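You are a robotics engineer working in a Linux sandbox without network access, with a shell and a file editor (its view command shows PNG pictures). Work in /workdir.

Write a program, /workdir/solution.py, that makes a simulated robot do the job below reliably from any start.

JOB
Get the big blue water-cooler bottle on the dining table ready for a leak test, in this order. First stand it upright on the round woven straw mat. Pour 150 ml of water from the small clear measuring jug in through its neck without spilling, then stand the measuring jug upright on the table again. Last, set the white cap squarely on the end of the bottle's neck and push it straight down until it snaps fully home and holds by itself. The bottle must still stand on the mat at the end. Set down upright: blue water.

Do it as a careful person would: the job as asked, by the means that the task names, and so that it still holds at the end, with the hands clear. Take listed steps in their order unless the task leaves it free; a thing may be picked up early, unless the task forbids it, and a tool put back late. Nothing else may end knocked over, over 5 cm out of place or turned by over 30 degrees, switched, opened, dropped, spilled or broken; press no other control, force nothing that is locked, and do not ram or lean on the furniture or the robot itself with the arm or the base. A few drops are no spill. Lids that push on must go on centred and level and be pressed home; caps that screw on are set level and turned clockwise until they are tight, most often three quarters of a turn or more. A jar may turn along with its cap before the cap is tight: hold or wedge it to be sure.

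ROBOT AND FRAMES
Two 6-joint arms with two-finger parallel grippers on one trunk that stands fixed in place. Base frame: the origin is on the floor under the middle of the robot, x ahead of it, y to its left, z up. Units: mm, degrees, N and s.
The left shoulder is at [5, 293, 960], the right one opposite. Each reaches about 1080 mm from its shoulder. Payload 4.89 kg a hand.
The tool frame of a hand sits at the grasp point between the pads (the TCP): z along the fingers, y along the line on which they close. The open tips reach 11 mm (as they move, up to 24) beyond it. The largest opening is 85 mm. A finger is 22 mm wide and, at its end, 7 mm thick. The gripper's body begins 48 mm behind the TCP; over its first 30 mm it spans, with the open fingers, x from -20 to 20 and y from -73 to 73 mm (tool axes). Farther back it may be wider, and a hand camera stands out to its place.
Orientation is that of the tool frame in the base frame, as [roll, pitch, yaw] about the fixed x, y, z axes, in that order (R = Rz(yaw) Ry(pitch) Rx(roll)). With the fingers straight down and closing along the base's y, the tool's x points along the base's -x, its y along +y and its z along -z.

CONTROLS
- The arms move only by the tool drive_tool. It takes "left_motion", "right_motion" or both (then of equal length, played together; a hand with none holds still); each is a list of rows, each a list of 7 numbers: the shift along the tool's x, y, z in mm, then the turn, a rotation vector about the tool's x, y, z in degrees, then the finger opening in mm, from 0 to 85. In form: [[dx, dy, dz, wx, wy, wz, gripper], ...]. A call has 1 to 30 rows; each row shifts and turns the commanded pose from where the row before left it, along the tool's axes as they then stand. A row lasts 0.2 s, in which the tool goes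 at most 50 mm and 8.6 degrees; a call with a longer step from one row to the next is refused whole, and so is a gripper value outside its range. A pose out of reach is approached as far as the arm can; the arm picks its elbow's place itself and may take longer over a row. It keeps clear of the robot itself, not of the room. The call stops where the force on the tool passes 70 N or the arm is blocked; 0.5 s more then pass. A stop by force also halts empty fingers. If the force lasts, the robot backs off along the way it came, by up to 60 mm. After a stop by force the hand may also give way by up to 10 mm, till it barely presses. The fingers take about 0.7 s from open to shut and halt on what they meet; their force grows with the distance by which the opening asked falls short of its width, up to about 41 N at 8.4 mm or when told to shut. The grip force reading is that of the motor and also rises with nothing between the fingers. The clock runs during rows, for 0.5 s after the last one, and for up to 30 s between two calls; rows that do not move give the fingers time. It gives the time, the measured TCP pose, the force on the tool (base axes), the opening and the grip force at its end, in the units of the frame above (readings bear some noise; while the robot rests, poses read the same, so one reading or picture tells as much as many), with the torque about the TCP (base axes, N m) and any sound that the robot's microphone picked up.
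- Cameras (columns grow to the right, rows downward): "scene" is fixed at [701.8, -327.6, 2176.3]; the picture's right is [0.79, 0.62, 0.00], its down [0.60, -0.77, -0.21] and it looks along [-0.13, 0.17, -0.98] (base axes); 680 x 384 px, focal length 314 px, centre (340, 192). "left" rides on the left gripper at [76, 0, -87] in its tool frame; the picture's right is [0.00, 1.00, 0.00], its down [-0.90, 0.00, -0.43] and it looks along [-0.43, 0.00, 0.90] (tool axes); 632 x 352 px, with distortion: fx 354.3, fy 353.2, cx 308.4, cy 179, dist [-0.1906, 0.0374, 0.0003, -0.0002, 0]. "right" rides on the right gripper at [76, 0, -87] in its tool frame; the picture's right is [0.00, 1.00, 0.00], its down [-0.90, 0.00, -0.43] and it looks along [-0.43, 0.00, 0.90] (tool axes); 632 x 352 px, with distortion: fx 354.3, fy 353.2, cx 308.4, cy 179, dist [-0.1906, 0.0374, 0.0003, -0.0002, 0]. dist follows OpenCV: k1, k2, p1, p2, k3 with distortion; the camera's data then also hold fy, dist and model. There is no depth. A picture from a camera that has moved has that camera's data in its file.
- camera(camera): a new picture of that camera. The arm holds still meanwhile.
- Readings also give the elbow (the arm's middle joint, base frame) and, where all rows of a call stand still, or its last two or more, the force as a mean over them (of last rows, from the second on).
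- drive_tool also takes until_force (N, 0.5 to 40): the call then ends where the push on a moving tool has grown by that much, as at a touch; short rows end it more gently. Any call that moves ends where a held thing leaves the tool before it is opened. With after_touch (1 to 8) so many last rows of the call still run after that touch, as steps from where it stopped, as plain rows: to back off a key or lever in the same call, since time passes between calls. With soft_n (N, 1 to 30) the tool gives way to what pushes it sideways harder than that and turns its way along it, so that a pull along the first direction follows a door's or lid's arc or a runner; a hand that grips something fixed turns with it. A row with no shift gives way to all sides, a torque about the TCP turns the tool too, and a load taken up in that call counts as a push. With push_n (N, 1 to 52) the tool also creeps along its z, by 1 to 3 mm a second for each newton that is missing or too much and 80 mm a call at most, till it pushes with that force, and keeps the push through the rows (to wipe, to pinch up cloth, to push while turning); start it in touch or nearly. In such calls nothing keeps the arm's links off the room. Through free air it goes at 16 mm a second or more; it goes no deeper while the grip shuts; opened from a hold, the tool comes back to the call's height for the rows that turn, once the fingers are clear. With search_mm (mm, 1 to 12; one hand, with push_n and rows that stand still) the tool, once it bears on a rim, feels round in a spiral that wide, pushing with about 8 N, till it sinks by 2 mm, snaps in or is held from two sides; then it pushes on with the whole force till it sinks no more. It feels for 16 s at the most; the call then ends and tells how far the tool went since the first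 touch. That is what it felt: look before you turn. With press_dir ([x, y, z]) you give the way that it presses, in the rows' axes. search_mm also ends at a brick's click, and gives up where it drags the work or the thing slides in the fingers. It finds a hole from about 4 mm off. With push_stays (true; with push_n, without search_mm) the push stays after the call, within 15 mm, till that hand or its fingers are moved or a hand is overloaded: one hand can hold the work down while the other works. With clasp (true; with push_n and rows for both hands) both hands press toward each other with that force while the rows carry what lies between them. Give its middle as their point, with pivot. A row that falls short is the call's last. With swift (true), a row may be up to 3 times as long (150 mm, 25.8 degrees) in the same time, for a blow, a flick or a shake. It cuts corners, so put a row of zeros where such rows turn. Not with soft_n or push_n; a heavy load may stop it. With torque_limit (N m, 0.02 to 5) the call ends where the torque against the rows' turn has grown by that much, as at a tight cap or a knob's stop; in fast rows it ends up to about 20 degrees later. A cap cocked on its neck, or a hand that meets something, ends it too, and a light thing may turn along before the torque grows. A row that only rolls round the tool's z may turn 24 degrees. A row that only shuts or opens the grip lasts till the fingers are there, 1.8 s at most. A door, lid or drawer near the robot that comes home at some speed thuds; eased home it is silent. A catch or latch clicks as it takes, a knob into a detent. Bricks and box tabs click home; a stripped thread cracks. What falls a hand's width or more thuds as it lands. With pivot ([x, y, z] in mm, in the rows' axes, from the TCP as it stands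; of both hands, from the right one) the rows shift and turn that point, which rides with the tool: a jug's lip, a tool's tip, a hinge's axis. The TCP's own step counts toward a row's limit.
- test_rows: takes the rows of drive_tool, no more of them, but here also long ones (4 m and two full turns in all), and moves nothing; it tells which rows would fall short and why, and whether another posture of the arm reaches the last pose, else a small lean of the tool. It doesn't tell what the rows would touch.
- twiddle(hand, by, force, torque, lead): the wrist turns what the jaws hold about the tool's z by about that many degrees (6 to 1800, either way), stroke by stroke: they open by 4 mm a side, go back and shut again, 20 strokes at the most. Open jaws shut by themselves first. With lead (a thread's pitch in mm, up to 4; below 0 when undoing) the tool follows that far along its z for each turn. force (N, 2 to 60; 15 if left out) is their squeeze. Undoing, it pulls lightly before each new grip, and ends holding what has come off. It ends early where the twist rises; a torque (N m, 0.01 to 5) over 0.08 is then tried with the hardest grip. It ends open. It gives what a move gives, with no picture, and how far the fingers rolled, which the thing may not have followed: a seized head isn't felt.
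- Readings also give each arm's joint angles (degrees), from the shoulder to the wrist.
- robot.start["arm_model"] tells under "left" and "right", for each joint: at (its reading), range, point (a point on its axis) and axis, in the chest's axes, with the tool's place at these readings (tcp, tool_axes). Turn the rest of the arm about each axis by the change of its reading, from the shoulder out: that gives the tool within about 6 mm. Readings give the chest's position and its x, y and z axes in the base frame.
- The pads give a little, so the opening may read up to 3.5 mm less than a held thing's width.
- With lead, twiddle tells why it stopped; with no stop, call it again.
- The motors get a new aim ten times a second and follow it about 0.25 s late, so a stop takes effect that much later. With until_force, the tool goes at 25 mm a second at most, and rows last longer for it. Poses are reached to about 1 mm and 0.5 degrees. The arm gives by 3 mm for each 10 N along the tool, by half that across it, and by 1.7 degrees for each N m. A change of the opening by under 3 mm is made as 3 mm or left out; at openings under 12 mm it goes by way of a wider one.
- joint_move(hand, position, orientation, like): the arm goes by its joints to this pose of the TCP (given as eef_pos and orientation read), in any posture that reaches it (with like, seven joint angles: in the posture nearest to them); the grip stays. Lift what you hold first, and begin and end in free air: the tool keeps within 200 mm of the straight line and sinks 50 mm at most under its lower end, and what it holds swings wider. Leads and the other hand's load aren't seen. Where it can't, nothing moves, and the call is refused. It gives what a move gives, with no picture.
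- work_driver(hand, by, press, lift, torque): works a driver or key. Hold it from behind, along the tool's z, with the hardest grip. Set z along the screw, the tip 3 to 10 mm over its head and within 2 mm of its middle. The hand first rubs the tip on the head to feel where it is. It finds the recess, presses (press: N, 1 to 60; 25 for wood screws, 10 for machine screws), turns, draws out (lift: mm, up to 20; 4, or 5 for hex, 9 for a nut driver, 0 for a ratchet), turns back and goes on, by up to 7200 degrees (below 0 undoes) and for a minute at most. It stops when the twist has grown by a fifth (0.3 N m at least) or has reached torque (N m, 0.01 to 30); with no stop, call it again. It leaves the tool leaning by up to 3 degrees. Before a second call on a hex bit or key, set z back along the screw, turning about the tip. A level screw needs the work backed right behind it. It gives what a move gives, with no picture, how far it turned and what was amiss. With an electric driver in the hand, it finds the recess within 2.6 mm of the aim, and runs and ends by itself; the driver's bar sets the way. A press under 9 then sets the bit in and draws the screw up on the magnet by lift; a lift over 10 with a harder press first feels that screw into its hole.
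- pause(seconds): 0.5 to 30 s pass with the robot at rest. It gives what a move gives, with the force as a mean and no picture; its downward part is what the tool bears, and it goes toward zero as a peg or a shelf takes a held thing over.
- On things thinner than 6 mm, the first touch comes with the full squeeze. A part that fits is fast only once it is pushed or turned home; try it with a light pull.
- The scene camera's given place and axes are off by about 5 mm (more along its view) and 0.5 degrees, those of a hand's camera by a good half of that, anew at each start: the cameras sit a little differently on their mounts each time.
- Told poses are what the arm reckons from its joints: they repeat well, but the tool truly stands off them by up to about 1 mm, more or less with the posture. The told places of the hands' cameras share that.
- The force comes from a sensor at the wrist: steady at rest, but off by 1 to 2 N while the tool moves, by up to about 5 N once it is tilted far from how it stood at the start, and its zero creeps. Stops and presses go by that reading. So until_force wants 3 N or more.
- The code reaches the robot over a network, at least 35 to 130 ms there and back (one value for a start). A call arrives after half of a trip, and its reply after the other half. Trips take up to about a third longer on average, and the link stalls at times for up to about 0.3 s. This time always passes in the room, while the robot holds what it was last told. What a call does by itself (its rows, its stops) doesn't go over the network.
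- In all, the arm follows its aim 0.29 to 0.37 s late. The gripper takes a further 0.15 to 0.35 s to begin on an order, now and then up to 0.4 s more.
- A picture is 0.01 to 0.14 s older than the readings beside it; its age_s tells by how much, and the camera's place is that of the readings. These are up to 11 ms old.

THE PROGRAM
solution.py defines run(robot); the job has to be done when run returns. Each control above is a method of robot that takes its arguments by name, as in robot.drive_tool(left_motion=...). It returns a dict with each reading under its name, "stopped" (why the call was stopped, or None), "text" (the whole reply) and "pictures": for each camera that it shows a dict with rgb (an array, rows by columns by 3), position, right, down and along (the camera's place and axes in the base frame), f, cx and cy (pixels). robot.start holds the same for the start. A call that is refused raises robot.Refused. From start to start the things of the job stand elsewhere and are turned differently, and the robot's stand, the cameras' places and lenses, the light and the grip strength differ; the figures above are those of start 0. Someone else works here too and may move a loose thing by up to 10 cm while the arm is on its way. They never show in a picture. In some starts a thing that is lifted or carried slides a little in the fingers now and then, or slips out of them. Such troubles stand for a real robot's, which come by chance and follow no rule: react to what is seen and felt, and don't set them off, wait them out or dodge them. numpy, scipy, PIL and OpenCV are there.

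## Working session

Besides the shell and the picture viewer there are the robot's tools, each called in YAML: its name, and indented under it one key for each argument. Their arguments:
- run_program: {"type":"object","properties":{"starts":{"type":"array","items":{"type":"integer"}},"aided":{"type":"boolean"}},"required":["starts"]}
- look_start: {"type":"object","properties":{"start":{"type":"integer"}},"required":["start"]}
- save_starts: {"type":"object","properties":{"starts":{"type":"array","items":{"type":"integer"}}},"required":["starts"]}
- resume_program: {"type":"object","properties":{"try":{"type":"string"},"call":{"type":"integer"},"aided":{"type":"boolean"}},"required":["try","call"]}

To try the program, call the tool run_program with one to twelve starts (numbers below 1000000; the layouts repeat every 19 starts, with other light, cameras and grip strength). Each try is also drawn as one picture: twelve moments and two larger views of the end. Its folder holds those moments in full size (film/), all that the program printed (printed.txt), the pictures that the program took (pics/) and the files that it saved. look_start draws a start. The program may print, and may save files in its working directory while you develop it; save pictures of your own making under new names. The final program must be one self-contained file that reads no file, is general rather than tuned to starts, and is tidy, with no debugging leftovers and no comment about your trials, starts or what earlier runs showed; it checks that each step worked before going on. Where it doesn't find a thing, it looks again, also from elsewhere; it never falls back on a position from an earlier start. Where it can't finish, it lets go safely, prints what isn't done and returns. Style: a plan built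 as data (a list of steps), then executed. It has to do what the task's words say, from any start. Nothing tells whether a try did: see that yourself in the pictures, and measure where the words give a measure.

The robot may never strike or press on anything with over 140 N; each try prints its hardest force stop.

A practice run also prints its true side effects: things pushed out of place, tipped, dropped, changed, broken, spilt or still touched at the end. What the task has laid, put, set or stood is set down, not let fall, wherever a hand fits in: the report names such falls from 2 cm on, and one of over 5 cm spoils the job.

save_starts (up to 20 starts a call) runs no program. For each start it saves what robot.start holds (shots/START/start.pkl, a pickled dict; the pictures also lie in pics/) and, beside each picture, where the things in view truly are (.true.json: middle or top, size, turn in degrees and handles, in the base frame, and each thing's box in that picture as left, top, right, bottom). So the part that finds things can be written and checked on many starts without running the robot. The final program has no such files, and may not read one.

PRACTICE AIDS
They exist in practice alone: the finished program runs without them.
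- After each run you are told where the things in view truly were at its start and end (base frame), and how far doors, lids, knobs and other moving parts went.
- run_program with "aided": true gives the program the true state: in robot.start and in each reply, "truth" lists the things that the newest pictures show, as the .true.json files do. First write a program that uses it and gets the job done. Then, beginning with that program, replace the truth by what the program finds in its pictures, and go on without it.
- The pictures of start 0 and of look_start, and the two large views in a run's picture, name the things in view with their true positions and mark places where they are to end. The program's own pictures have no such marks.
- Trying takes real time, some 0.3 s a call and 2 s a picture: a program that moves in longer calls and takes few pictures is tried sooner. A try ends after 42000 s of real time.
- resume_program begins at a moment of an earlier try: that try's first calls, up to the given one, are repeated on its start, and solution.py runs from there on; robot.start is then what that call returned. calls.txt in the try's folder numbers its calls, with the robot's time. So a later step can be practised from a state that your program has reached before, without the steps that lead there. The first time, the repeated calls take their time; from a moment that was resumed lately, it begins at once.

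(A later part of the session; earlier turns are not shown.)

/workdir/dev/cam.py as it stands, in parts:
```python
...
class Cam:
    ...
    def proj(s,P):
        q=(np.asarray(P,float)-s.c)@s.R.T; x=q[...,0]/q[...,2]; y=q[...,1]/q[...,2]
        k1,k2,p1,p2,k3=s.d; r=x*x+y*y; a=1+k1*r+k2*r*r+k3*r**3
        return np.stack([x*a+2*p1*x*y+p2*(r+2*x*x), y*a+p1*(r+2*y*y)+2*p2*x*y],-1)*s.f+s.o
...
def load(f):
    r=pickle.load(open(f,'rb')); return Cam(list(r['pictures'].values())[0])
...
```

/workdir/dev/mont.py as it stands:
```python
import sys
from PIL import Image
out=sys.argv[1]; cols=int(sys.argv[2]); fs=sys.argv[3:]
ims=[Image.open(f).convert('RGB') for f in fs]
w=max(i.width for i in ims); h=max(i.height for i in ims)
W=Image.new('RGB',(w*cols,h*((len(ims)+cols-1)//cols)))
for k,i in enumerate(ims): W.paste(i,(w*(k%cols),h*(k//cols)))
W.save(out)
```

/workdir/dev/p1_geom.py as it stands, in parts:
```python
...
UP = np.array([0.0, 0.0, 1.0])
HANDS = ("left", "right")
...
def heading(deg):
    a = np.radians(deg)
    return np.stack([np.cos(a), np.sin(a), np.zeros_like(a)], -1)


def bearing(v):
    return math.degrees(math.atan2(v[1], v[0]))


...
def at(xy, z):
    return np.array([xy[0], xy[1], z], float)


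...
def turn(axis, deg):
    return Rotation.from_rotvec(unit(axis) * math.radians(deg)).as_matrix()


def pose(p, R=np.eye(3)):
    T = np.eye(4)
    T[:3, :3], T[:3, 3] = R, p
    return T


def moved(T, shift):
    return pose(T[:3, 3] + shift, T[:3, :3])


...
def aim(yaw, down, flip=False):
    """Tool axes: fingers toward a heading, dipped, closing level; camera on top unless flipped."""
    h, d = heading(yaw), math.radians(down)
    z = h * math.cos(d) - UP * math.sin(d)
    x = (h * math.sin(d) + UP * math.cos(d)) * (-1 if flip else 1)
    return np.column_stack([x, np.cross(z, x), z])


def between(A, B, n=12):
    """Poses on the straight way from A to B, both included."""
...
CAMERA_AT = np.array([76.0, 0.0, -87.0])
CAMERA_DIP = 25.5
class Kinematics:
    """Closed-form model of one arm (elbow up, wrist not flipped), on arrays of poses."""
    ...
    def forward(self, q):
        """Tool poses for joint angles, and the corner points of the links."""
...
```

```bash
cd /workdir; cat > dev/p2_motion.py <<'EOF'


# ---------------------------------------------------------------- arms

class Trouble(Exception):
    """A step went wrong in a way that another attempt may put right."""


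# Balls that wrap the hand: x, y, z in the tool frame, and radius.
HAND_BALLS = np.array([[0, 0, -75, 36], [0, 0, -110, 42], [0, 0, -150, 45], [0, 0, -195, 50],
                       [76, 0, -100, 28], [45, 0, -105, 28]], float)
LINK_RADII = (62, 60, 48, 50, 50)
NO_LOAD = np.zeros((0, 4))


def finger_balls(opening):
    half = opening / 2
    one = [[0, half + 2, 4, 9], [0, half + 4, -14, 12], [0, half + 10, -36, 16], [0, half + 12, -62, 20]]
    return np.array(one + [[x, -y, z, r] for x, y, z, r in one], float)


def room_around(points, radii, posts):
    """Least distance from balls to the table and to upright posts (xy, radius, top)."""
    room = points[..., 2] - TABLE - radii
    for xy, radius, top in posts:
        side = np.hypot(points[..., 0] - xy[0], points[..., 1] - xy[1]) - radius
        over = points[..., 2] - top
        away = np.where((side > 0) & (over > 0), np.hypot(side, over), np.maximum(side, over))
        room = np.minimum(room, away - radii)
    return room.min()


class Arm:
    """One arm: its readings, its clearance from the room and its moves."""

    def __init__(self, cell, hand):
        self.cell, self.hand = cell, hand
        self.kin = Kinematics(cell.robot.start, hand)
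        self.opening = 85.0
        self.load = NO_LOAD

    def read(self, name):
        return np.array(self.cell.state[f"{self.hand}_{name}"], float)

    @property
    def tool(self):
        return pose(self.read("eef_pos"), Rotation.from_euler("xyz", self.read("orientation"), degrees=True).as_matrix())

    @property
    def joints(self):
        q = self.kin.joints(self.tool)
        return np.delete(self.read("joint angles"), 2)[None] if np.isnan(q).any() else q

    @property
    def other(self):
        return next(arm for arm in self.cell.arms if arm is not self)

    def balls(self, q, opening=None, load=None):
        """Centres and radii of balls that wrap the arm, the hand and what it holds."""
        T, corners = self.kin.forward(q)
        centres, radii = [], []
        for i, radius in enumerate(LINK_RADII):
            s = np.linspace(0, 1, 9 if i in (0, 2) else 3)[None, :, None]
            centres.append(corners[:, i, None] * (1 - s) + corners[:, i + 1, None] * s)
            radii += [radius] * s.size
        local = np.vstack([HAND_BALLS, finger_balls(self.opening if opening is None else opening),
                           self.load if load is None else load])
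        centres.append(np.einsum("nij,kj->nki", T[:, :3, :3], local[:, :3]) + T[:, None, :3, 3])
        return np.concatenate(centres, 1), np.concatenate([radii, local[:, 3]])

    def room(self, q, posts, opening=None, load=None, alone=False):
        """Least clearance along a joint path from the table, the posts and the other arm."""
        centres, radii = self.balls(q, opening, load)
        room = room_around(centres, radii, posts)
        if not alone:
            theirs, their_radii = self.other.balls(self.other.joints)
            apart = np.linalg.norm(centres[:, :, None] - theirs[0], axis=-1) - radii[:, None] - their_radii
            room = min(room, apart.min() - 15)
        return room

    def rate(self, poses, posts, enough=30.0, **how):
        """How comfortably the tool passes these poses: below zero it cannot, one is all one needs."""
        q = self.kin.joints(poses)
        ease = self.kin.ease(q)
        if ease <= 0:
            return -1.0
        return min(ease / 30.0, self.room(q, posts, **how) / enough, 1.0)

    def drive(self, rows, **options):
        rows = [[float(v) for v in row] for row in rows]
        return self.cell.note(self.cell.robot.drive_tool(**{f"{self.hand}_motion": rows}, **options))

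    def rows_through(self, poses):
        rows, A = [], self.tool
        for B in poses:
            step = np.linalg.inv(A) @ B
            rows.append([*step[:3, 3], *Rotation.from_matrix(step[:3, :3]).as_rotvec(degrees=True), self.opening])
            A = B
        return rows

    def follow(self, path, speed=220.0, spin=38.0):
        """Lead the tool along a path of poses, starting and ending gently (mm/s, degrees/s)."""
        path = np.concatenate([self.tool[None], np.asarray(path).reshape(-1, 4, 4)])
        turns = Rotation.from_matrix(path[:, :3, :3])
        steps = (turns[:-1].inv() * turns[1:]).as_rotvec()
        time = np.maximum(np.linalg.norm(np.diff(path[:, :3, 3], axis=0), axis=1) / speed,
                          np.degrees(np.linalg.norm(steps, axis=1)) / spin)
        time = np.concatenate([[0], np.cumsum(time + 1e-6)])
        calls = math.ceil(time[-1] / 4.6)
        share = time[-1] / calls
        pace = np.ones(math.ceil(share / 0.2) + 5)
        for i, slow in enumerate((0.15, 0.5, 0.85)):
            pace[i] = pace[-1 - i] = slow
        for call in range(calls):
            ticks = share * (call + np.cumsum(pace) / pace.sum())
            k = np.clip(np.searchsorted(time, ticks) - 1, 0, len(steps) - 1)
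            s = ((ticks - time[k]) / (time[k + 1] - time[k]))[:, None]
            poses = np.tile(np.eye(4), (len(k), 1, 1))
            poses[:, :3, :3] = (turns[k] * Rotation.from_rotvec(steps[k] * s)).as_matrix()
            poses[:, :3, 3] = path[k, :3, 3] * (1 - s) + path[k + 1, :3, 3] * s
            stopped = self.drive(self.rows_through(poses))["stopped"]
            if stopped:
                raise Trouble(f"the {self.hand} arm was stopped: {stopped}")
            if np.linalg.norm(self.tool[:3, 3] - poses[-1, :3, 3]) > 12:
                raise Trouble(f"the {self.hand} arm fell short of its way")

    def line(self, goal, speed=150.0, spin=30.0):
        self.follow(goal, speed, spin)

    def shift(self, by, speed=150.0):
        self.follow(moved(self.tool, by), speed)

    def route(self, goal, posts):
        """A clear joint path to a pose: straight if possible, else over one or two postures in between."""
        start, end = self.joints[0], self.kin.joints(goal)[0]
        if np.isnan(end).any():
            return None
        need = min(35.0, self.room(start, posts) - 3, self.room(end, posts) - 3)
        chance = np.random.default_rng(0)
        detours = [[]]
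        for spread in (8, 16, 30):
            for shares in ([0.5], [0.1], [0.9], [0.15, 0.85]):
                detours += [[start + (end - start) * s + chance.normal(0, spread, 6) for s in shares] for _ in range(25)]
        ways = sorted((np.array([start, *via, end]) for via in detours),
                      key=lambda way: np.linalg.norm(np.diff(way, axis=0), axis=1).sum())
        ease = min(5.0, self.kin.ease(start[None]) - 1, self.kin.ease(end[None]) - 1)
        for way in ways:
            q = np.concatenate([np.linspace(a, b, 2 + int(np.abs(b - a)[:5].max() / 3 + abs(b - a)[5] / 10))
                                for a, b in zip(way, way[1:])])
            if self.kin.ease(q) >= ease and self.room(q, posts, alone=True) >= need and self.room(q, posts) >= need:
                return q
        return None

    def travel(self, goal, posts, speed=230.0, spin=40.0):
        q = self.route(goal, posts)
        if q is None:
            raise Trouble(f"no clear way for the {self.hand} arm")
        self.follow(self.kin.forward(q)[0], speed, spin)

    def park(self, posts):
        self.travel(self.kin.forward([-25, -5, 65, 70, 90, 60])[0][0], posts)

    def jaws(self, opening):
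        self.opening = float(opening)
        self.drive([[0, 0, 0, 0, 0, 0, opening]])
        return float(self.read("width"))

    def force(self, seconds=1.0):
        self.cell.note(self.cell.robot.pause(seconds=seconds))
        return self.read("ft_force")

    def touch_down(self, reach, force=4.0, step=2.5):
        """Lower the tool until it meets something; tell whether it did."""
        count = min(30, math.ceil(reach / step))
        down = self.tool[:3, :3].T @ -UP * reach / count
        return bool(self.drive([[*down, 0, 0, 0, self.opening]] * count, until_force=force)["stopped"])

    def view(self):
        return self.cell.view(self.hand)


def viewpoint(target, yaw, down, distance, flip=False):
    """Tool pose whose camera looks at a point from this heading, dip and distance."""
    R = aim(yaw, down + (CAMERA_DIP if flip else -CAMERA_DIP), flip)
    return pose(np.asarray(target) - aim(yaw, down)[:, 2] * distance - R @ CAMERA_AT, R)
EOF
cat > dev/e2.py <<'EOF'

import pickle
TABLE = 755.0
class Cell:
    def __init__(s, robot):
        s.robot = robot; s.state = dict(robot.start); s.n = 0
        s.arms = [Arm(s, h) for h in HANDS]; s.left, s.right = s.arms
    def note(s, r):
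        s.state.update({k: v for k, v in r.items()})
        if r['stopped']: print('   stopped:', r['stopped'])
        extra = [l for l in r['text'].split('\n') if not l.startswith(('t:', 'left_', 'right_', 'chest', 'left joints', 'right joints'))]
        if extra: print('   ', extra)
        return r
    def view(s, cam, name=''):
        r = s.robot.camera(camera=cam); s.state['truth'] = r.get('truth'); s.n += 1
        pickle.dump(dict(pictures=r['pictures'], truth=r.get('truth'), state={k: v for k, v in s.state.items() if k not in ('pictures', 'arm_model')}), open(f'v{s.n:02d}_{cam}_{name}.pkl', 'wb'))
        return r
    def show(s, arm, tag):
        print(tag, 't', s.state['t'], arm.read('eef_pos'), arm.read('orientation'), 'F', arm.read('ft_force'), 'M', arm.read('moment'), 'w', arm.read('width'), arm.read('grip_force'))
def thing(tr, n): return [t for t in tr if n in t['name']][0]
def bposts(B): return [(B, 136, 1110), (B, 100, 1145), (B, 38, 1175), (B, 29, 1238)]
def jug_pose(lip, yaw, tilt):
    """jug frame: origin at the foot's middle, x toward the lip (away from the handle)."""
    R = turn(UP, yaw) @ turn([0, 1, 0], tilt)
    return pose(np.asarray(lip) - R @ [43, 0, 125], R)
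def run(robot):
    c = Cell(robot); L, R = c.left, c.right
    tr = robot.start['truth']
    B = np.array(thing(tr, 'gallon')['centre']); M = np.array(thing(tr, 'mat')['centre']); j = thing(tr, 'measuring')
    jy = j['yaw']; J = np.array(j['centre']) - 19 * heading(jy)
    jposts = [(J, 90, 880)]
    L.park(bposts(B) + jposts)
    best = max((R.rate(between(pose(at(B, 1210), aim(y1, 40)), pose(at(M, 1230), aim(y2, 40))), bposts(B)[:2], alone=True), -abs(y2 - y1), y1, y2) for y1 in range(0, 120, 10) for y2 in range(y1 - 30, y1 + 61, 15))
    print(best); y1, y2 = best[2:]
    G = pose(at(B, 1208), aim(y1, 40))
    R.travel(moved(G, -G[:3, 2] * 120), bposts(B))
    c.view('right', 'neck_pre')
    R.line(G); c.view('right', 'neck_at')
    R.force(2); c.show(R, 'open'); R.jaws(0); R.force(2); c.show(R, 'shut')
    R.shift(UP * 18, 40); R.force(2); c.show(R, 'lifted'); c.view('right', 'neck_held')
    R.line(pose(at(M, 1226), aim(y2, 40)), 100, 15); R.force(2); c.show(R, 'carried')
    print(R.touch_down(25, 4, 1.5)); c.show(R, 'touch'); R.force(1); c.show(R, 'down')
    R.jaws(85); R.force(1); c.show(R, 'open'); c.view('right', 'neck_put')
    R.shift(-R.tool[:3, 2] * 100)
    c.view('right', 'neck_after'); print(c.state['truth'])
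    B = np.array(thing(c.state['truth'], 'gallon')['centre'])
    posts = bposts(B)
    py = bearing(L.kin.base - B)
    R.travel(viewpoint(at(B, 1260), py - 90, 12, 270), posts); c.view('right', 'obs')
    # jug
    Jp = pose(at(J, TABLE), turn(UP, jy + 180))
    grip = pose([-70, 0, 103], np.diag([1., -1, -1]))
    G = Jp @ grip
    L.opening = 50
    L.travel(moved(G, UP * 130), posts + jposts); c.view('left', 'jug_pre')
    L.line(G, 80); c.view('left', 'jug_at')
    for i in range(4): L.force(2); c.show(L, 'open')
    L.jaws(0); L.force(1); c.show(L, 'shut')
    L.shift(UP * 20, 40)
    for i in range(4): L.force(2); c.show(L, 'lifted')
    for i in range(2): L.force(10); c.show(L, 'lifted10')
    print(c.state['text'])
    c.view('left', 'jug_held'); print(c.state['truth'])
    side = heading(py - 90)
    stage = jug_pose(at(B, 1300) + side * 230, py, 35) @ grip
    L.shift(UP * 120)
    q0 = L.joints[0]; q1 = L.kin.joints(stage)[0]; print(q0, q1)
    flat = jug_pose(at(B, 1050) + side * 300, py, 0) @ grip
    L.travel(flat, posts, 120, 25)
    L.line(stage, 100, 15); L.force(2); c.show(L, 'stage')
    L.line(jug_pose(at(B, 1290), py, 45) @ grip, 80, 15); L.force(2); c.show(L, 'over')
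    c.view('right', 'pour45'); print(c.state['truth']); c.view('left', 'pour45')
EOF
cat dev/p1_geom.py dev/p2_motion.py dev/e2.py > solution.py
```

```text
(no output)
```

run_program:
  starts: [0]
  aided: true

```text
start 0: the program ran to its end; ended at 134 s after 50 calls; force stops 0; side effects: measuring jug tipped; measuring jug is still touched; picture: runs/003_start0/film.png
truly, at the start (base frame, mm): five-gallon water jug middle [666.0, -368.0, 994.0], turned -11.0 degrees; woven place mat middle [595.0, 107.0, 757.0], turned -166.0 degrees; measuring jug middle [739.0, 501.0, 818.0], turned 59.0 degrees; dining table top [650.0, 50.0, 755.0], turned 90.0 degrees
truly, at the end (base frame, mm): five-gallon water jug middle [591.0, 107.0, 998.0], turned 33.0 degrees; woven place mat middle [595.0, 107.0, 757.0], turned -166.0 degrees; measuring jug middle [678.0, 56.0, 1285.0], turned -31.0 degrees
37.0, 0.0, 80.1, 116.8, 90.2, 38.3]
left_elbow: [302.1, 504.0, 1298.8]
right_eef_pos: [508.5, -33.0, 1262.8]
right_orientation: [-1.5, -76.5, -119.0]
right_ft_force: [-3.1, -2.0, -2.5]
right_mean force: [-3.13, -2.07, -2.42]
right_moment: [0.25, -0.16, -0.05]
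right_width: 85.1
right_grip_force: 0.0
right_joint angles: [8.5, 13.0, 0.0, 118.8, 242.7, 40.9, -163.5]
right_elbow: [154.1, -399.0, 1373.8]
chest position: [0.1, 0.0, 960.1]
chest axes: [[1.0, 0.0, -0.0001], [0.0, 1.0, 0.0], [0.0001, 0.0, 1.0]]
[{'name': 'five-gallon water jug', 'centre': [591.0, 107.0, 998.0], 'size': [270.0, 257.0, 478.0], 'yaw': 33.0, 'tilt': 0, 'foot_top_z': [759.0, 1237.0]}, {'name': 'woven place mat', 'centre': [595.0, 107.0, 757.0], 'size': [280.0, 280.0, 4.0], 'yaw': -166.0, 'tilt': 0, 'foot_top_z': [755.0, 759.0]}, {'name': 'measuring jug', 'centre': [742.0, 506.0, 827.0], 'size': [133.0, 86.0, 125.0], 'yaw': 59.0, 'tilt': 10, 'foot_top_z': [754.0, 901.0], 'handles': [[770.0, 553.0, 848.0]]}, {'name': 'dining table', 'top': [650.0, 50.0, 755.0], 'size': [1240.0, 380.0], 'yaw': 90.0}, {'name': 'white napkin', 'centre': [1048.0, 350.0, 756.0], 'corners': [[893.0, 214.0, 755.0], [1191.0, 180.0, 757.0], [1216.0, 482.0, 756.0], [913.0, 512.0, 758.0]], 'top_z': 762.0, 'own_corners': [[1191.0, 180.0, 757.0], [1216.0, 482.0, 756.0], [913.0, 512.0, 758.0], [893.0, 214.0, 755.0]], 'lies_open': 1.0}, {'name': 'water jug cap', 'centre': [850.0, 200.0, 771.0], 'size': [62.0, 62.0, 32.0], 'yaw': 90.0, 'tilt': 0, 'foot_top_z': [755.0, 787.0]}]
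[-20.89568122  31.29552547  70.92274022 102.13968464  89.93815326
  38.20427636] [ -3.37378111  22.06728579  46.87493991  99.10913785  71.34698864
 -28.82240908]
stage t 126.8 [ 798.3  253.6 1347.2] [-179.6   35.   149.4] F [ 0.1 -1.5 -6.5] M [ 0.09 -0.08  0.13] w 10.9 40.4
over t 134.1 [ 673.9   58.3 1352.9] [179.6  45.2 149.3] F [ 0.  -1.7 -5.8] M [ 0.14 -0.01  0.21] w 10.9 41.1
[{'name': 'five-gallon water jug', 'centre': [591.0, 107.0, 998.0], 'size': [270.0, 257.0, 478.0], 'yaw': 33.0, 'tilt': 0, 'foot_top_z': [759.0, 1237.0]}, {'name': 'woven place mat', 'centre': [595.0, 107.0, 757.0], 'size': [280.0, 280.0, 4.0], 'yaw': -166.0, 'tilt': 0, 'foot_top_z': [755.0, 759.0]}, {'name': 'measuring jug', 'centre': [678.0, 56.0, 1285.0], 'size': [133.0, 86.0, 125.0], 'yaw': -31.0, 'tilt': 56, 'foot_top_z': [1195.0, 1375.0], 'handles': [[699.0, 43.0, 1339.0]]}, {'name': 'dining table', 'top': [650.0, 50.0, 755.0], 'size': [1240.0, 380.0], 'yaw': 90.0}]
```

```bash
cd /workdir; grep -v "^\[{" runs/003_start0/printed.txt | cut -c1-260 | head -48;  python3 dev/mont.py /tmp/a.png 3 $(ls runs/003_start0/pics/*.png | grep -v /000_)
```

```text
(1.0, -45, 40, 85)
open t 14.7 [ 665.2 -367.5 1207.5] [180.  -50.   40.4] F [-0.9 -1.   0.4] M [ 0.05 -0.08  0.1 ] w 85.1 0.0
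shut t 19.3 [ 665.3 -367.4 1207.6] [179.9 -50.   40.4] F [-0.5 -2.7  0.6] M [ 0.05 -0.14  0.08] w 55.2 40.4
lifted t 24.2 [ 666.1 -367.8 1224.6] [-179.8  -49.9   40.1] F [-1.1 -1.2 -7.3] M [ 0.1  -0.13  0.1 ] w 54.9 40.7
carried t 35.6 [ 594.7  107.3 1225.7] [-179.7  -49.8   84.6] F [-2.  -1.7 -7.5] M [ 0.17 -0.3  -0.09] w 54.9 40.2
   stopped: stopped in row 5 (right hand): the force on the tool changed by as much as was asked; the commanded pose now lies on the row's line, as far along as the tool got
    ["stopped in row 5 (right hand): the force on the tool changed by as much as was asked; the commanded pose now lies on the row's line, as far along as the tool got"]
True
touch t 37.2 [ 594.8  107.3 1222.5] [-179.6  -49.9   84.6] F [-2.7 -2.1 -6. ] M [ 0.24 -0.33 -0.11] w 54.9 40.8
down t 38.8 [ 594.8  107.4 1222.5] [-179.7  -49.8   84.6] F [-2.6 -2.1 -7.3] M [ 0.19 -0.35 -0.14] w 54.9 41.0
open t 41.8 [ 594.8  107.4 1222.6] [-179.7  -49.8   84.6] F [-2.2 -1.9  0. ] M [ 0.17 -0.31 -0.1 ] w 85.1 0.0
open t 66.9 [765.  544.6 857.7] [-1.799e+02  1.000e-01 -1.209e+02] F [ 0.4 -1.1  0.6] M [ 0.16  0.06 -0.01] w 50.4 0.1
open t 69.4 [765.  544.6 857.7] [-1.799e+02  1.000e-01 -1.209e+02] F [ 0.2 -0.9  0.7] M [0.14 0.03 0.  ] w 50.4 0.1
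open t 72.0 [765.  544.6 857.7] [-1.799e+02  1.000e-01 -1.209e+02] F [ 0.6 -1.1  1.1] M [0.17 0.07 0.01] w 50.4 0.1
open t 74.5 [765.  544.6 857.7] [-1.799e+02  1.000e-01 -1.209e+02] F [ 0.5 -0.9  1. ] M [ 0.13  0.05 -0.01] w 50.4 0.0
shut t 77.7 [765.1 544.7 857.7] [-1.799e+02  1.000e-01 -1.209e+02] F [ 0.6 -0.5  0.8] M [ 0.1  -0.12  0.04] w 10.9 41.1
lifted t 82.5 [765.1 544.9 878.1] [ 1.797e+02 -1.000e-01 -1.209e+02] F [ 0.3 -1.  -3.8] M [ 0.28 -0.05 -0.01] w 10.9 40.4
lifted t 85.1 [765.1 544.9 878.1] [ 1.797e+02 -1.000e-01 -1.209e+02] F [ 0.4 -0.8 -3.4] M [ 0.26 -0.05 -0.02] w 10.9 40.8
lifted t 87.6 [765.1 544.9 878.1] [ 1.797e+02 -1.000e-01 -1.209e+02] F [ 0.4 -0.9 -3.3] M [ 0.28 -0.04 -0.01] w 10.9 40.7
lifted t 90.2 [765.1 544.9 878.1] [ 1.797e+02 -1.000e-01 -1.209e+02] F [ 0.3 -1.  -3.4] M [ 0.27 -0.02 -0.03] w 10.9 40.8
lifted10 t 100.7 [765.1 544.9 878.1] [ 1.797e+02 -1.000e-01 -1.209e+02] F [ 0.2 -1.  -3.1] M [ 0.25 -0.01 -0.03] w 10.9 40.5
lifted10 t 111.3 [765.1 544.9 878.1] [ 1.797e+02 -1.000e-01 -1.209e+02] F [ 0.2 -1.1 -3.2] M [ 0.27 -0.02 -0.02] w 10.9 40.5
t: 111.3
left_eef_pos: [765.1, 544.9, 878.1]
left_orientation: [179.7, -0.1, -120.9]
left_ft_force: [0.2, -1.1, -3.2]
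left_mean force: [0.23, -1.05, -3.23]
left_moment: [0.27, -0.02, -0.02]
left_width: 10.9
left_grip_force: 40.5
left_joint angles: [-20.8, 37.0, 0.0, 80.1, 116.8, 90.2, 38.3]
left_elbow: [302.1, 504.0, 1298.8]
right_eef_pos: [508.5, -33.0, 1262.8]
right_orientation: [-1.5, -76.5, -119.0]
right_ft_force: [-3.1, -2.0, -2.5]
right_mean force: [-3.13, -2.07, -2.42]
right_moment: [0.25, -0.16, -0.05]
right_width: 85.1
right_grip_force: 0.0
right_joint angles: [8.5, 13.0, 0.0, 118.8, 242.7, 40.9, -163.5]
right_elbow: [154.1, -399.0, 1373.8]
chest position: [0.1, 0.0, 960.1]
chest axes: [[1.0, 0.0, -0.0001], [0.0, 1.0, 0.0], [0.0001, 0.0, 1.0]]
[-20.89568122  31.29552547  70.92274022 102.13968464  89.93815326
  38.20427636] [ -3.37378111  22.06728579  46.87493991  99.10913785  71.34698864
 -28.82240908]
stage t 126.8 [ 798.3  253.6 1347.2] [-179.6   35.   149.4] F [ 0.1 -1.5 -6.5] M [ 0.09 -0.08  0.13] w 10.9 40.4
over t 134.1 [ 673.9   58.3 1352.9] [179.6  45.2 149.3] F [ 0.  -1.7 -5.8] M [ 0.14 -0.01  0.21] w 10.9 41.1
```

View /tmp/a.png

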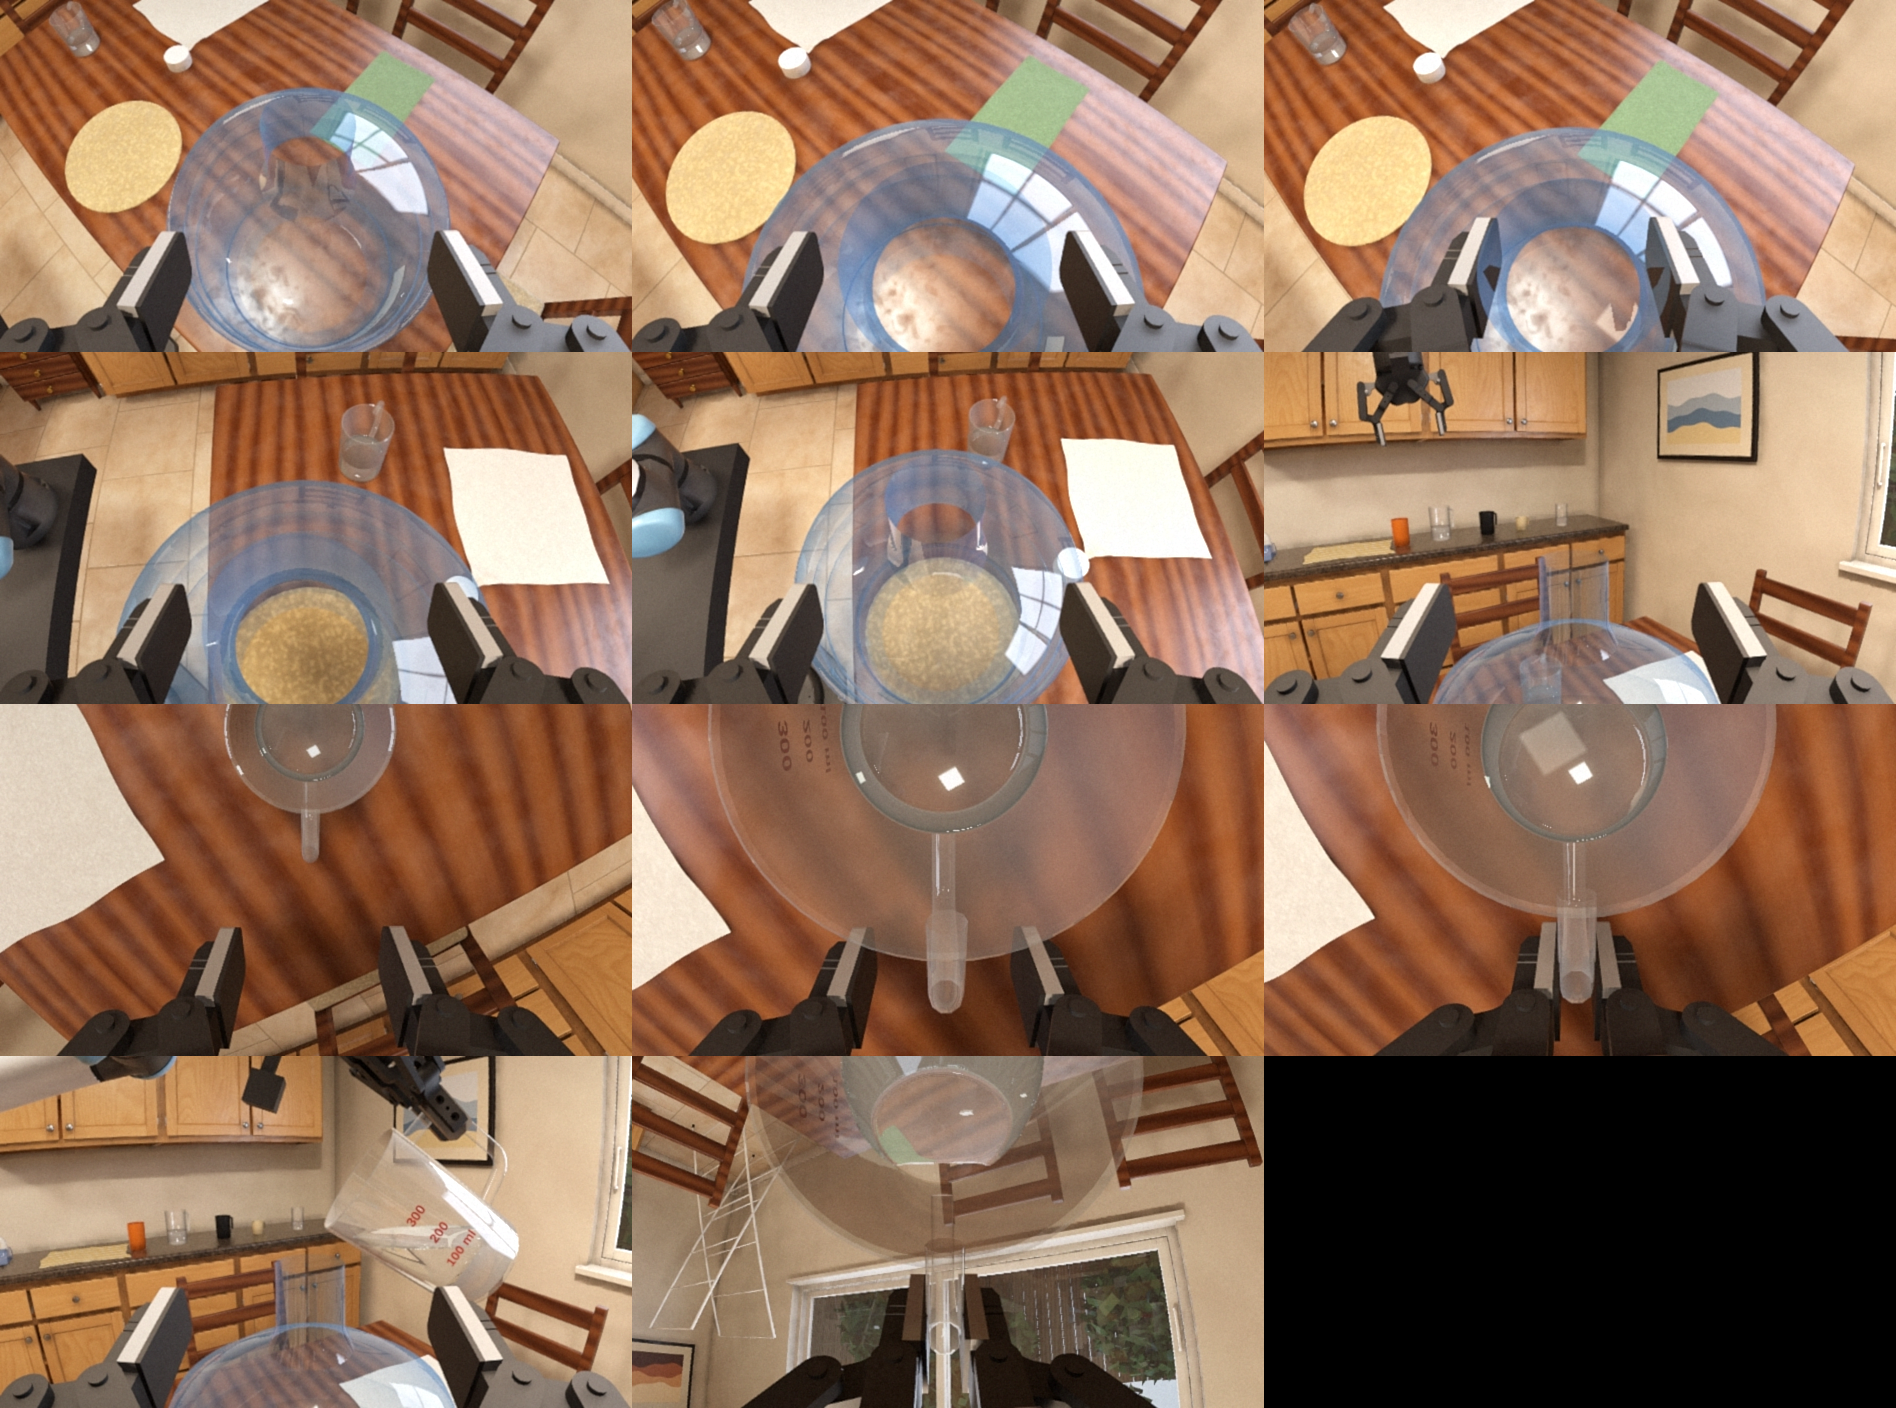

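```bash
cd /workdir; python3 - <<'EOF'
s=open('dev/e2.py').read()
open('dev/ecommon.py','w').write(s[:s.index('def run(robot)')])
EOF
cat > dev/e3.py <<'EOF'
def run(robot):
    c = Cell(robot); L, R = c.left, c.right
    tr = robot.start['truth']
    B = np.array(thing(tr, 'gallon')['centre'])
    first = True
    for r, z in [(74, 96), (78, 88), (73, 90), (70, 103)]:
        j = thing(c.state['truth'], 'measuring')
        jy = j['yaw']; J = np.array(j['centre']) - 19 * heading(jy)
        Jp = pose(at(J, TABLE), turn(UP, jy + 180))
        G = Jp @ pose([-r, 0, z], np.diag([1., -1, -1]))
        L.opening = 40
        if first: L.travel(moved(G, UP * 80), bposts(B) + [(J, 90, 880)]); first = False
        L.line(G, 80)
        L.jaws(0); c.show(L, 'shut')
        L.shift(UP * 45, 60); c.show(L, 'lifted')
        c.view('left', 'jug_held'); j = thing(c.state['truth'], 'measuring'); print(r, z, j)
        L.shift(UP * 3, 60); L.force(3)
        c.view('left', 'jug_held'); j = thing(c.state['truth'], 'measuring'); print(r, z, j)
        L.line(moved(G, UP * 1), 40); L.jaws(40); c.view('left', 'jug_put'); print(thing(c.state['truth'], 'measuring'))
EOF
cat dev/p1_geom.py dev/p2_motion.py dev/ecommon.py dev/e3.py > solution.py
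```

```text
(no output)
```

run_program:
  starts: [0]
  aided: true

```text
start 0: the program ran to its end; ended at 70 s after 41 calls; force stops 0; side effects: none; picture: runs/004_start0/film.png
truly, at the start (base frame, mm): five-gallon water jug middle [666.0, -368.0, 994.0], turned -11.0 degrees; woven place mat middle [595.0, 107.0, 757.0], turned -166.0 degrees; measuring jug middle [739.0, 501.0, 818.0], turned 59.0 degrees; dining table top [650.0, 50.0, 755.0], turned 90.0 degrees
truly, at the end (base frame, mm): five-gallon water jug middle [666.0, -368.0, 994.0], turned -11.0 degrees; woven place mat middle [595.0, 107.0, 757.0], turned -166.0 degrees; measuring jug middle [743.0, 510.0, 818.0], turned 58.0 degrees; dining table top [650.0, 50.0, 755.0], turned 90.0 degrees; white napkin middle [1048.0, 350.0, 756.0], its own corners [[1191.0, 180.0, 757.0], [1216.0, 482.0, 756.0], [913.0, 512.0, 758.0], [893.0, 214.0, 755.0]], 100% lying open; water jug cap middle [850.0, 200.0, 771.0], turned 90.0 degrees
0, 875.0]]}
{'name': 'measuring jug', 'centre': [740.0, 503.0, 818.0], 'size': [133.0, 86.0, 125.0], 'yaw': 59.0, 'tilt': 0, 'foot_top_z': [755.0, 880.0], 'handles': [[770.0, 553.0, 827.0]]}
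shut t 25.7 [770.8 553.3 840.3] [ 179.9    0.6 -121. ] F [-1.5 -0.3  1.4] M [ 0.02 -0.19 -0.07] w 10.9 40.4
lifted t 28.2 [770.8 553.7 885. ] [ 179.9    1.1 -121. ] F [ 0.3 -0.5 -4.7] M [ 0.31 -0.13 -0.02] w 10.9 40.9
78 88 {'name': 'measuring jug', 'centre': [743.0, 508.0, 839.0], 'size': [133.0, 86.0, 125.0], 'yaw': 58.0, 'tilt': 24, 'foot_top_z': [755.0, 923.0], 'handles': [[769.0, 550.0, 872.0]]}
78 88 {'name': 'measuring jug', 'centre': [744.0, 509.0, 838.0], 'size': [133.0, 86.0, 125.0], 'yaw': 58.0, 'tilt': 28, 'foot_top_z': [752.0, 925.0], 'handles': [[769.0, 549.0, 874.0]]}
{'name': 'measuring jug', 'centre': [740.0, 505.0, 818.0], 'size': [133.0, 86.0, 125.0], 'yaw': 58.0, 'tilt': 0, 'foot_top_z': [755.0, 880.0], 'handles': [[771.0, 555.0, 827.0]]}
shut t 41.3 [768.1 549.8 845.5] [-179.9    0.  -121.6] F [ 0.4 -0.2  0.5] M [ 0.08 -0.04  0.  ] w 10.9 40.6
lifted t 43.7 [768.5 550.5 889.7] [-179.9    0.4 -121.6] F [-0.4 -0.4 -4.2] M [ 0.26 -0.19 -0.01] w 10.9 40.6
73 90 {'name': 'measuring jug', 'centre': [745.0, 512.0, 839.0], 'size': [133.0, 86.0, 125.0], 'yaw': 58.0, 'tilt': 24, 'foot_top_z': [755.0, 923.0], 'handles': [[771.0, 554.0, 872.0]]}
73 90 {'name': 'measuring jug', 'centre': [745.0, 512.0, 841.0], 'size': [133.0, 86.0, 125.0], 'yaw': 58.0, 'tilt': 24, 'foot_top_z': [757.0, 926.0], 'handles': [[771.0, 554.0, 874.0]]}
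{'name': 'measuring jug', 'centre': [741.0, 507.0, 818.0], 'size': [133.0, 86.0, 125.0], 'yaw': 58.0, 'tilt': 0, 'foot_top_z': [755.0, 880.0], 'handles': [[772.0, 557.0, 827.0]]}
shut t 57.4 [767.4 549.4 857. ] [ 179.8    0.2 -122.1] F [-1.2 -0.6  0.5] M [-0.06 -0.08 -0.08] w 10.9 41.2
lifted t 59.9 [768.7 549.  901.9] [-180.     0.2 -122. ] F [-1.  -0.5 -5. ] M [ 0.21 -0.24 -0.01] w 10.9 41.0
70 103 {'name': 'measuring jug', 'centre': [750.0, 519.0, 840.0], 'size': [133.0, 86.0, 125.0], 'yaw': 58.0, 'tilt': 25, 'foot_top_z': [755.0, 924.0], 'handles': [[776.0, 560.0, 873.0]]}
70 103 {'name': 'measuring jug', 'centre': [750.0, 519.0, 842.0], 'size': [133.0, 86.0, 125.0], 'yaw': 58.0, 'tilt': 25, 'foot_top_z': [758.0, 927.0], 'handles': [[776.0, 560.0, 876.0]]}
{'name': 'measuring jug', 'centre': [743.0, 510.0, 818.0], 'size': [133.0, 86.0, 125.0], 'yaw': 58.0, 'tilt': 0, 'foot_top_z': [755.0, 880.0], 'handles': [[774.0, 560.0, 827.0]]}
```

```bash
cd /workdir; cat runs/004_start0/printed.txt | cut -c1-260 | head -48
```

```text
shut t 9.6 [768.1 548.2 851.4] [-180.     0.2 -121. ] F [ 0.2 -0.6  1.9] M [-0.09  0.07 -0.03] w 10.9 40.9
lifted t 12.1 [768.1 547.9 895.8] [-1.798e+02 -1.000e-01 -1.211e+02] F [ 0.  -0.1 -4.9] M [ 0.21 -0.15 -0.03] w 10.9 40.6
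74 96 {'name': 'measuring jug', 'centre': [743.0, 507.0, 845.0], 'size': [133.0, 86.0, 125.0], 'yaw': 59.0, 'tilt': 18, 'foot_top_z': [765.0, 925.0], 'handles': [[771.0, 552.0, 872.0]]}
74 96 {'name': 'measuring jug', 'centre': [744.0, 507.0, 848.0], 'size': [133.0, 86.0, 125.0], 'yaw': 59.0, 'tilt': 18, 'foot_top_z': [767.0, 928.0], 'handles': [[771.0, 552.0, 875.0]]}
{'name': 'measuring jug', 'centre': [740.0, 503.0, 818.0], 'size': [133.0, 86.0, 125.0], 'yaw': 59.0, 'tilt': 0, 'foot_top_z': [755.0, 880.0], 'handles': [[770.0, 553.0, 827.0]]}
shut t 25.7 [770.8 553.3 840.3] [ 179.9    0.6 -121. ] F [-1.5 -0.3  1.4] M [ 0.02 -0.19 -0.07] w 10.9 40.4
lifted t 28.2 [770.8 553.7 885. ] [ 179.9    1.1 -121. ] F [ 0.3 -0.5 -4.7] M [ 0.31 -0.13 -0.02] w 10.9 40.9
78 88 {'name': 'measuring jug', 'centre': [743.0, 508.0, 839.0], 'size': [133.0, 86.0, 125.0], 'yaw': 58.0, 'tilt': 24, 'foot_top_z': [755.0, 923.0], 'handles': [[769.0, 550.0, 872.0]]}
78 88 {'name': 'measuring jug', 'centre': [744.0, 509.0, 838.0], 'size': [133.0, 86.0, 125.0], 'yaw': 58.0, 'tilt': 28, 'foot_top_z': [752.0, 925.0], 'handles': [[769.0, 549.0, 874.0]]}
{'name': 'measuring jug', 'centre': [740.0, 505.0, 818.0], 'size': [133.0, 86.0, 125.0], 'yaw': 58.0, 'tilt': 0, 'foot_top_z': [755.0, 880.0], 'handles': [[771.0, 555.0, 827.0]]}
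shut t 41.3 [768.1 549.8 845.5] [-179.9    0.  -121.6] F [ 0.4 -0.2  0.5] M [ 0.08 -0.04  0.  ] w 10.9 40.6
lifted t 43.7 [768.5 550.5 889.7] [-179.9    0.4 -121.6] F [-0.4 -0.4 -4.2] M [ 0.26 -0.19 -0.01] w 10.9 40.6
73 90 {'name': 'measuring jug', 'centre': [745.0, 512.0, 839.0], 'size': [133.0, 86.0, 125.0], 'yaw': 58.0, 'tilt': 24, 'foot_top_z': [755.0, 923.0], 'handles': [[771.0, 554.0, 872.0]]}
73 90 {'name': 'measuring jug', 'centre': [745.0, 512.0, 841.0], 'size': [133.0, 86.0, 125.0], 'yaw': 58.0, 'tilt': 24, 'foot_top_z': [757.0, 926.0], 'handles': [[771.0, 554.0, 874.0]]}
{'name': 'measuring jug', 'centre': [741.0, 507.0, 818.0], 'size': [133.0, 86.0, 125.0], 'yaw': 58.0, 'tilt': 0, 'foot_top_z': [755.0, 880.0], 'handles': [[772.0, 557.0, 827.0]]}
shut t 57.4 [767.4 549.4 857. ] [ 179.8    0.2 -122.1] F [-1.2 -0.6  0.5] M [-0.06 -0.08 -0.08] w 10.9 41.2
lifted t 59.9 [768.7 549.  901.9] [-180.     0.2 -122. ] F [-1.  -0.5 -5. ] M [ 0.21 -0.24 -0.01] w 10.9 41.0
70 103 {'name': 'measuring jug', 'centre': [750.0, 519.0, 840.0], 'size': [133.0, 86.0, 125.0], 'yaw': 58.0, 'tilt': 25, 'foot_top_z': [755.0, 924.0], 'handles': [[776.0, 560.0, 873.0]]}
70 103 {'name': 'measuring jug', 'centre': [750.0, 519.0, 842.0], 'size': [133.0, 86.0, 125.0], 'yaw': 58.0, 'tilt': 25, 'foot_top_z': [758.0, 927.0], 'handles': [[776.0, 560.0, 876.0]]}
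{'name': 'measuring jug', 'centre': [743.0, 510.0, 818.0], 'size': [133.0, 86.0, 125.0], 'yaw': 58.0, 'tilt': 0, 'foot_top_z': [755.0, 880.0], 'handles': [[774.0, 560.0, 827.0]]}
```

```bash
cd /workdir; cat > /tmp/m.py <<'EOF'
import sys; sys.path.insert(0,'dev')
from cam import *
from p1_geom import *
from PIL import Image
A=np.array([729.3,484.7,755.]); h=heading(59)
def ring(r,z,n=90): return A+heading(np.linspace(0,360,n))*r+UP*z
def draw(f,box,S):
    c=load(f); im=cv2.resize(c.rgb[box[1]:box[3],box[0]:box[2]],None,fx=S,fy=S,interpolation=cv2.INTER_CUBIC)
    def pl(P,col):
        for u in (c.proj(P)-box[:2]+.5)*S: cv2.circle(im,tuple(int(round(x)) for x in u),1,col,-1)
    pl(ring(45,125),(0,255,0)); pl(ring(37,0),(0,255,0)); pl(ring(37,42),(0,0,255))
    for r,z in [(45,109),(60,109),(70,107),(78,100),(79,90),(78,72),(77,45),(73,34),(60,31),(45,30)]: pl((A+h*r+UP*z)[None],(255,0,0))
    return im
ims=[draw('runs/002_start0/jug_side20.pkl',np.array([200,70,430,300]),4),draw('runs/002_start0/jug_side35.pkl',np.array([200,60,430,290]),4)]
Image.fromarray(np.hstack(ims)).save('/tmp/a.png')
EOF
python3 /tmp/m.py
```

```text
(no output)
```

View /tmp/a.png

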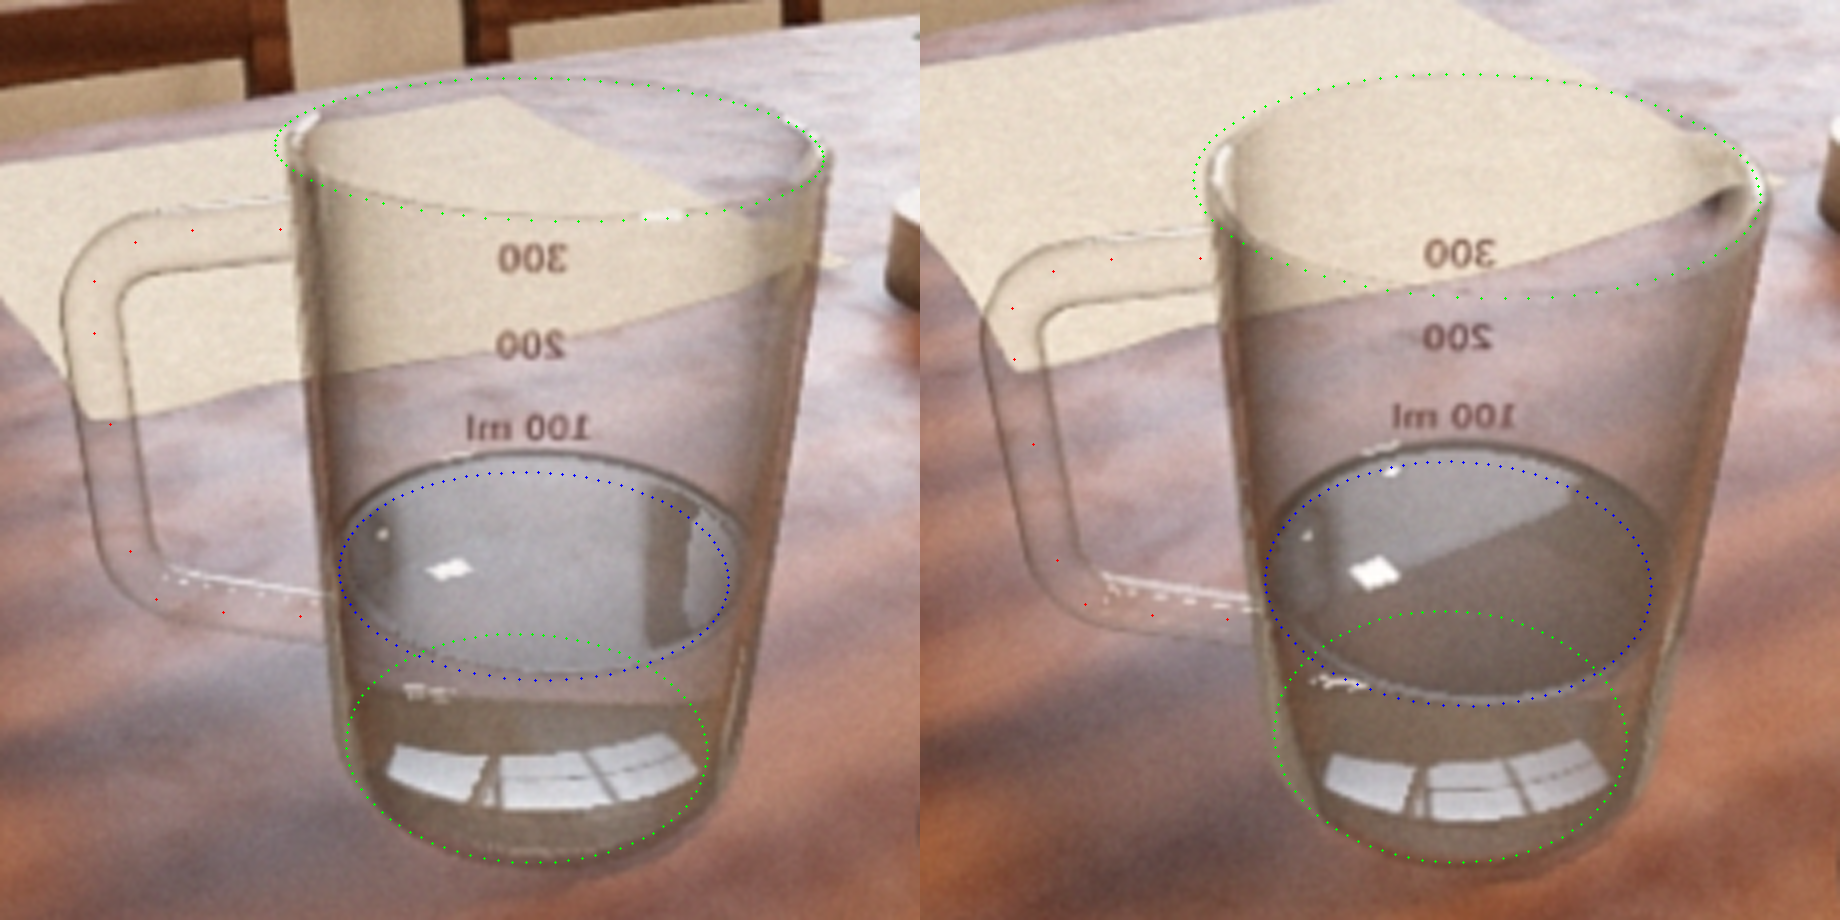

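```bash
cd /workdir; cat > dev/e3.py <<'EOF'
def run(robot):
    c = Cell(robot); L, R = c.left, c.right
    tr = robot.start['truth']
    B = np.array(thing(tr, 'gallon')['centre'])
    for name, r, z, yaw, down in [('A', 58, 102, 0, 90), ('C', 78, 102, 0, 45), ('E', 74, 106, 0, 25), ('B', 80, 72, 0, 25), ('D', 82, 75, 90, 18)]:
        j = thing(c.state['truth'], 'measuring')
        jy = j['yaw']; J = np.array(j['centre']) - 23.5 * heading(jy)
        Jp = pose(at(J, TABLE), turn(UP, jy + 180))
        G = Jp @ pose([-r, 0, z], aim(yaw, down))
        L.opening = 32
        pre = moved(G, -G[:3, 2] * 80)
        print(name, L.kin.joints(G).round(), L.kin.joints(pre).round())
        L.travel(pre, bposts(B) + [(J, 46, 880), (J + heading(jy) * 70, 20, 872)])
        L.line(G, 80); c.view('left', name + '_at')
        L.jaws(0); c.show(L, 'shut')
        L.shift(UP * 50, 60); c.show(L, 'lifted')
        c.view('left', name + '_held'); j = thing(c.state['truth'], 'measuring'); print(name, j)
        up = L.tool[:3, :3].T @ UP
        L.drive([[*(up * s), 0, 0, 0, 0] for s in (45, -45, 45, -45, 0)])
        c.view('left', name + '_shaken'); j = thing(c.state['truth'], 'measuring'); print(name, j)
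        L.line(moved(G, UP * 1), 40); L.jaws(32); L.line(pre); c.view('left', 'jug_put'); print(thing(c.state['truth'], 'measuring'))
EOF
cat dev/p1_geom.py dev/p2_motion.py dev/ecommon.py dev/e3.py > solution.py
```

```text
(no output)
```

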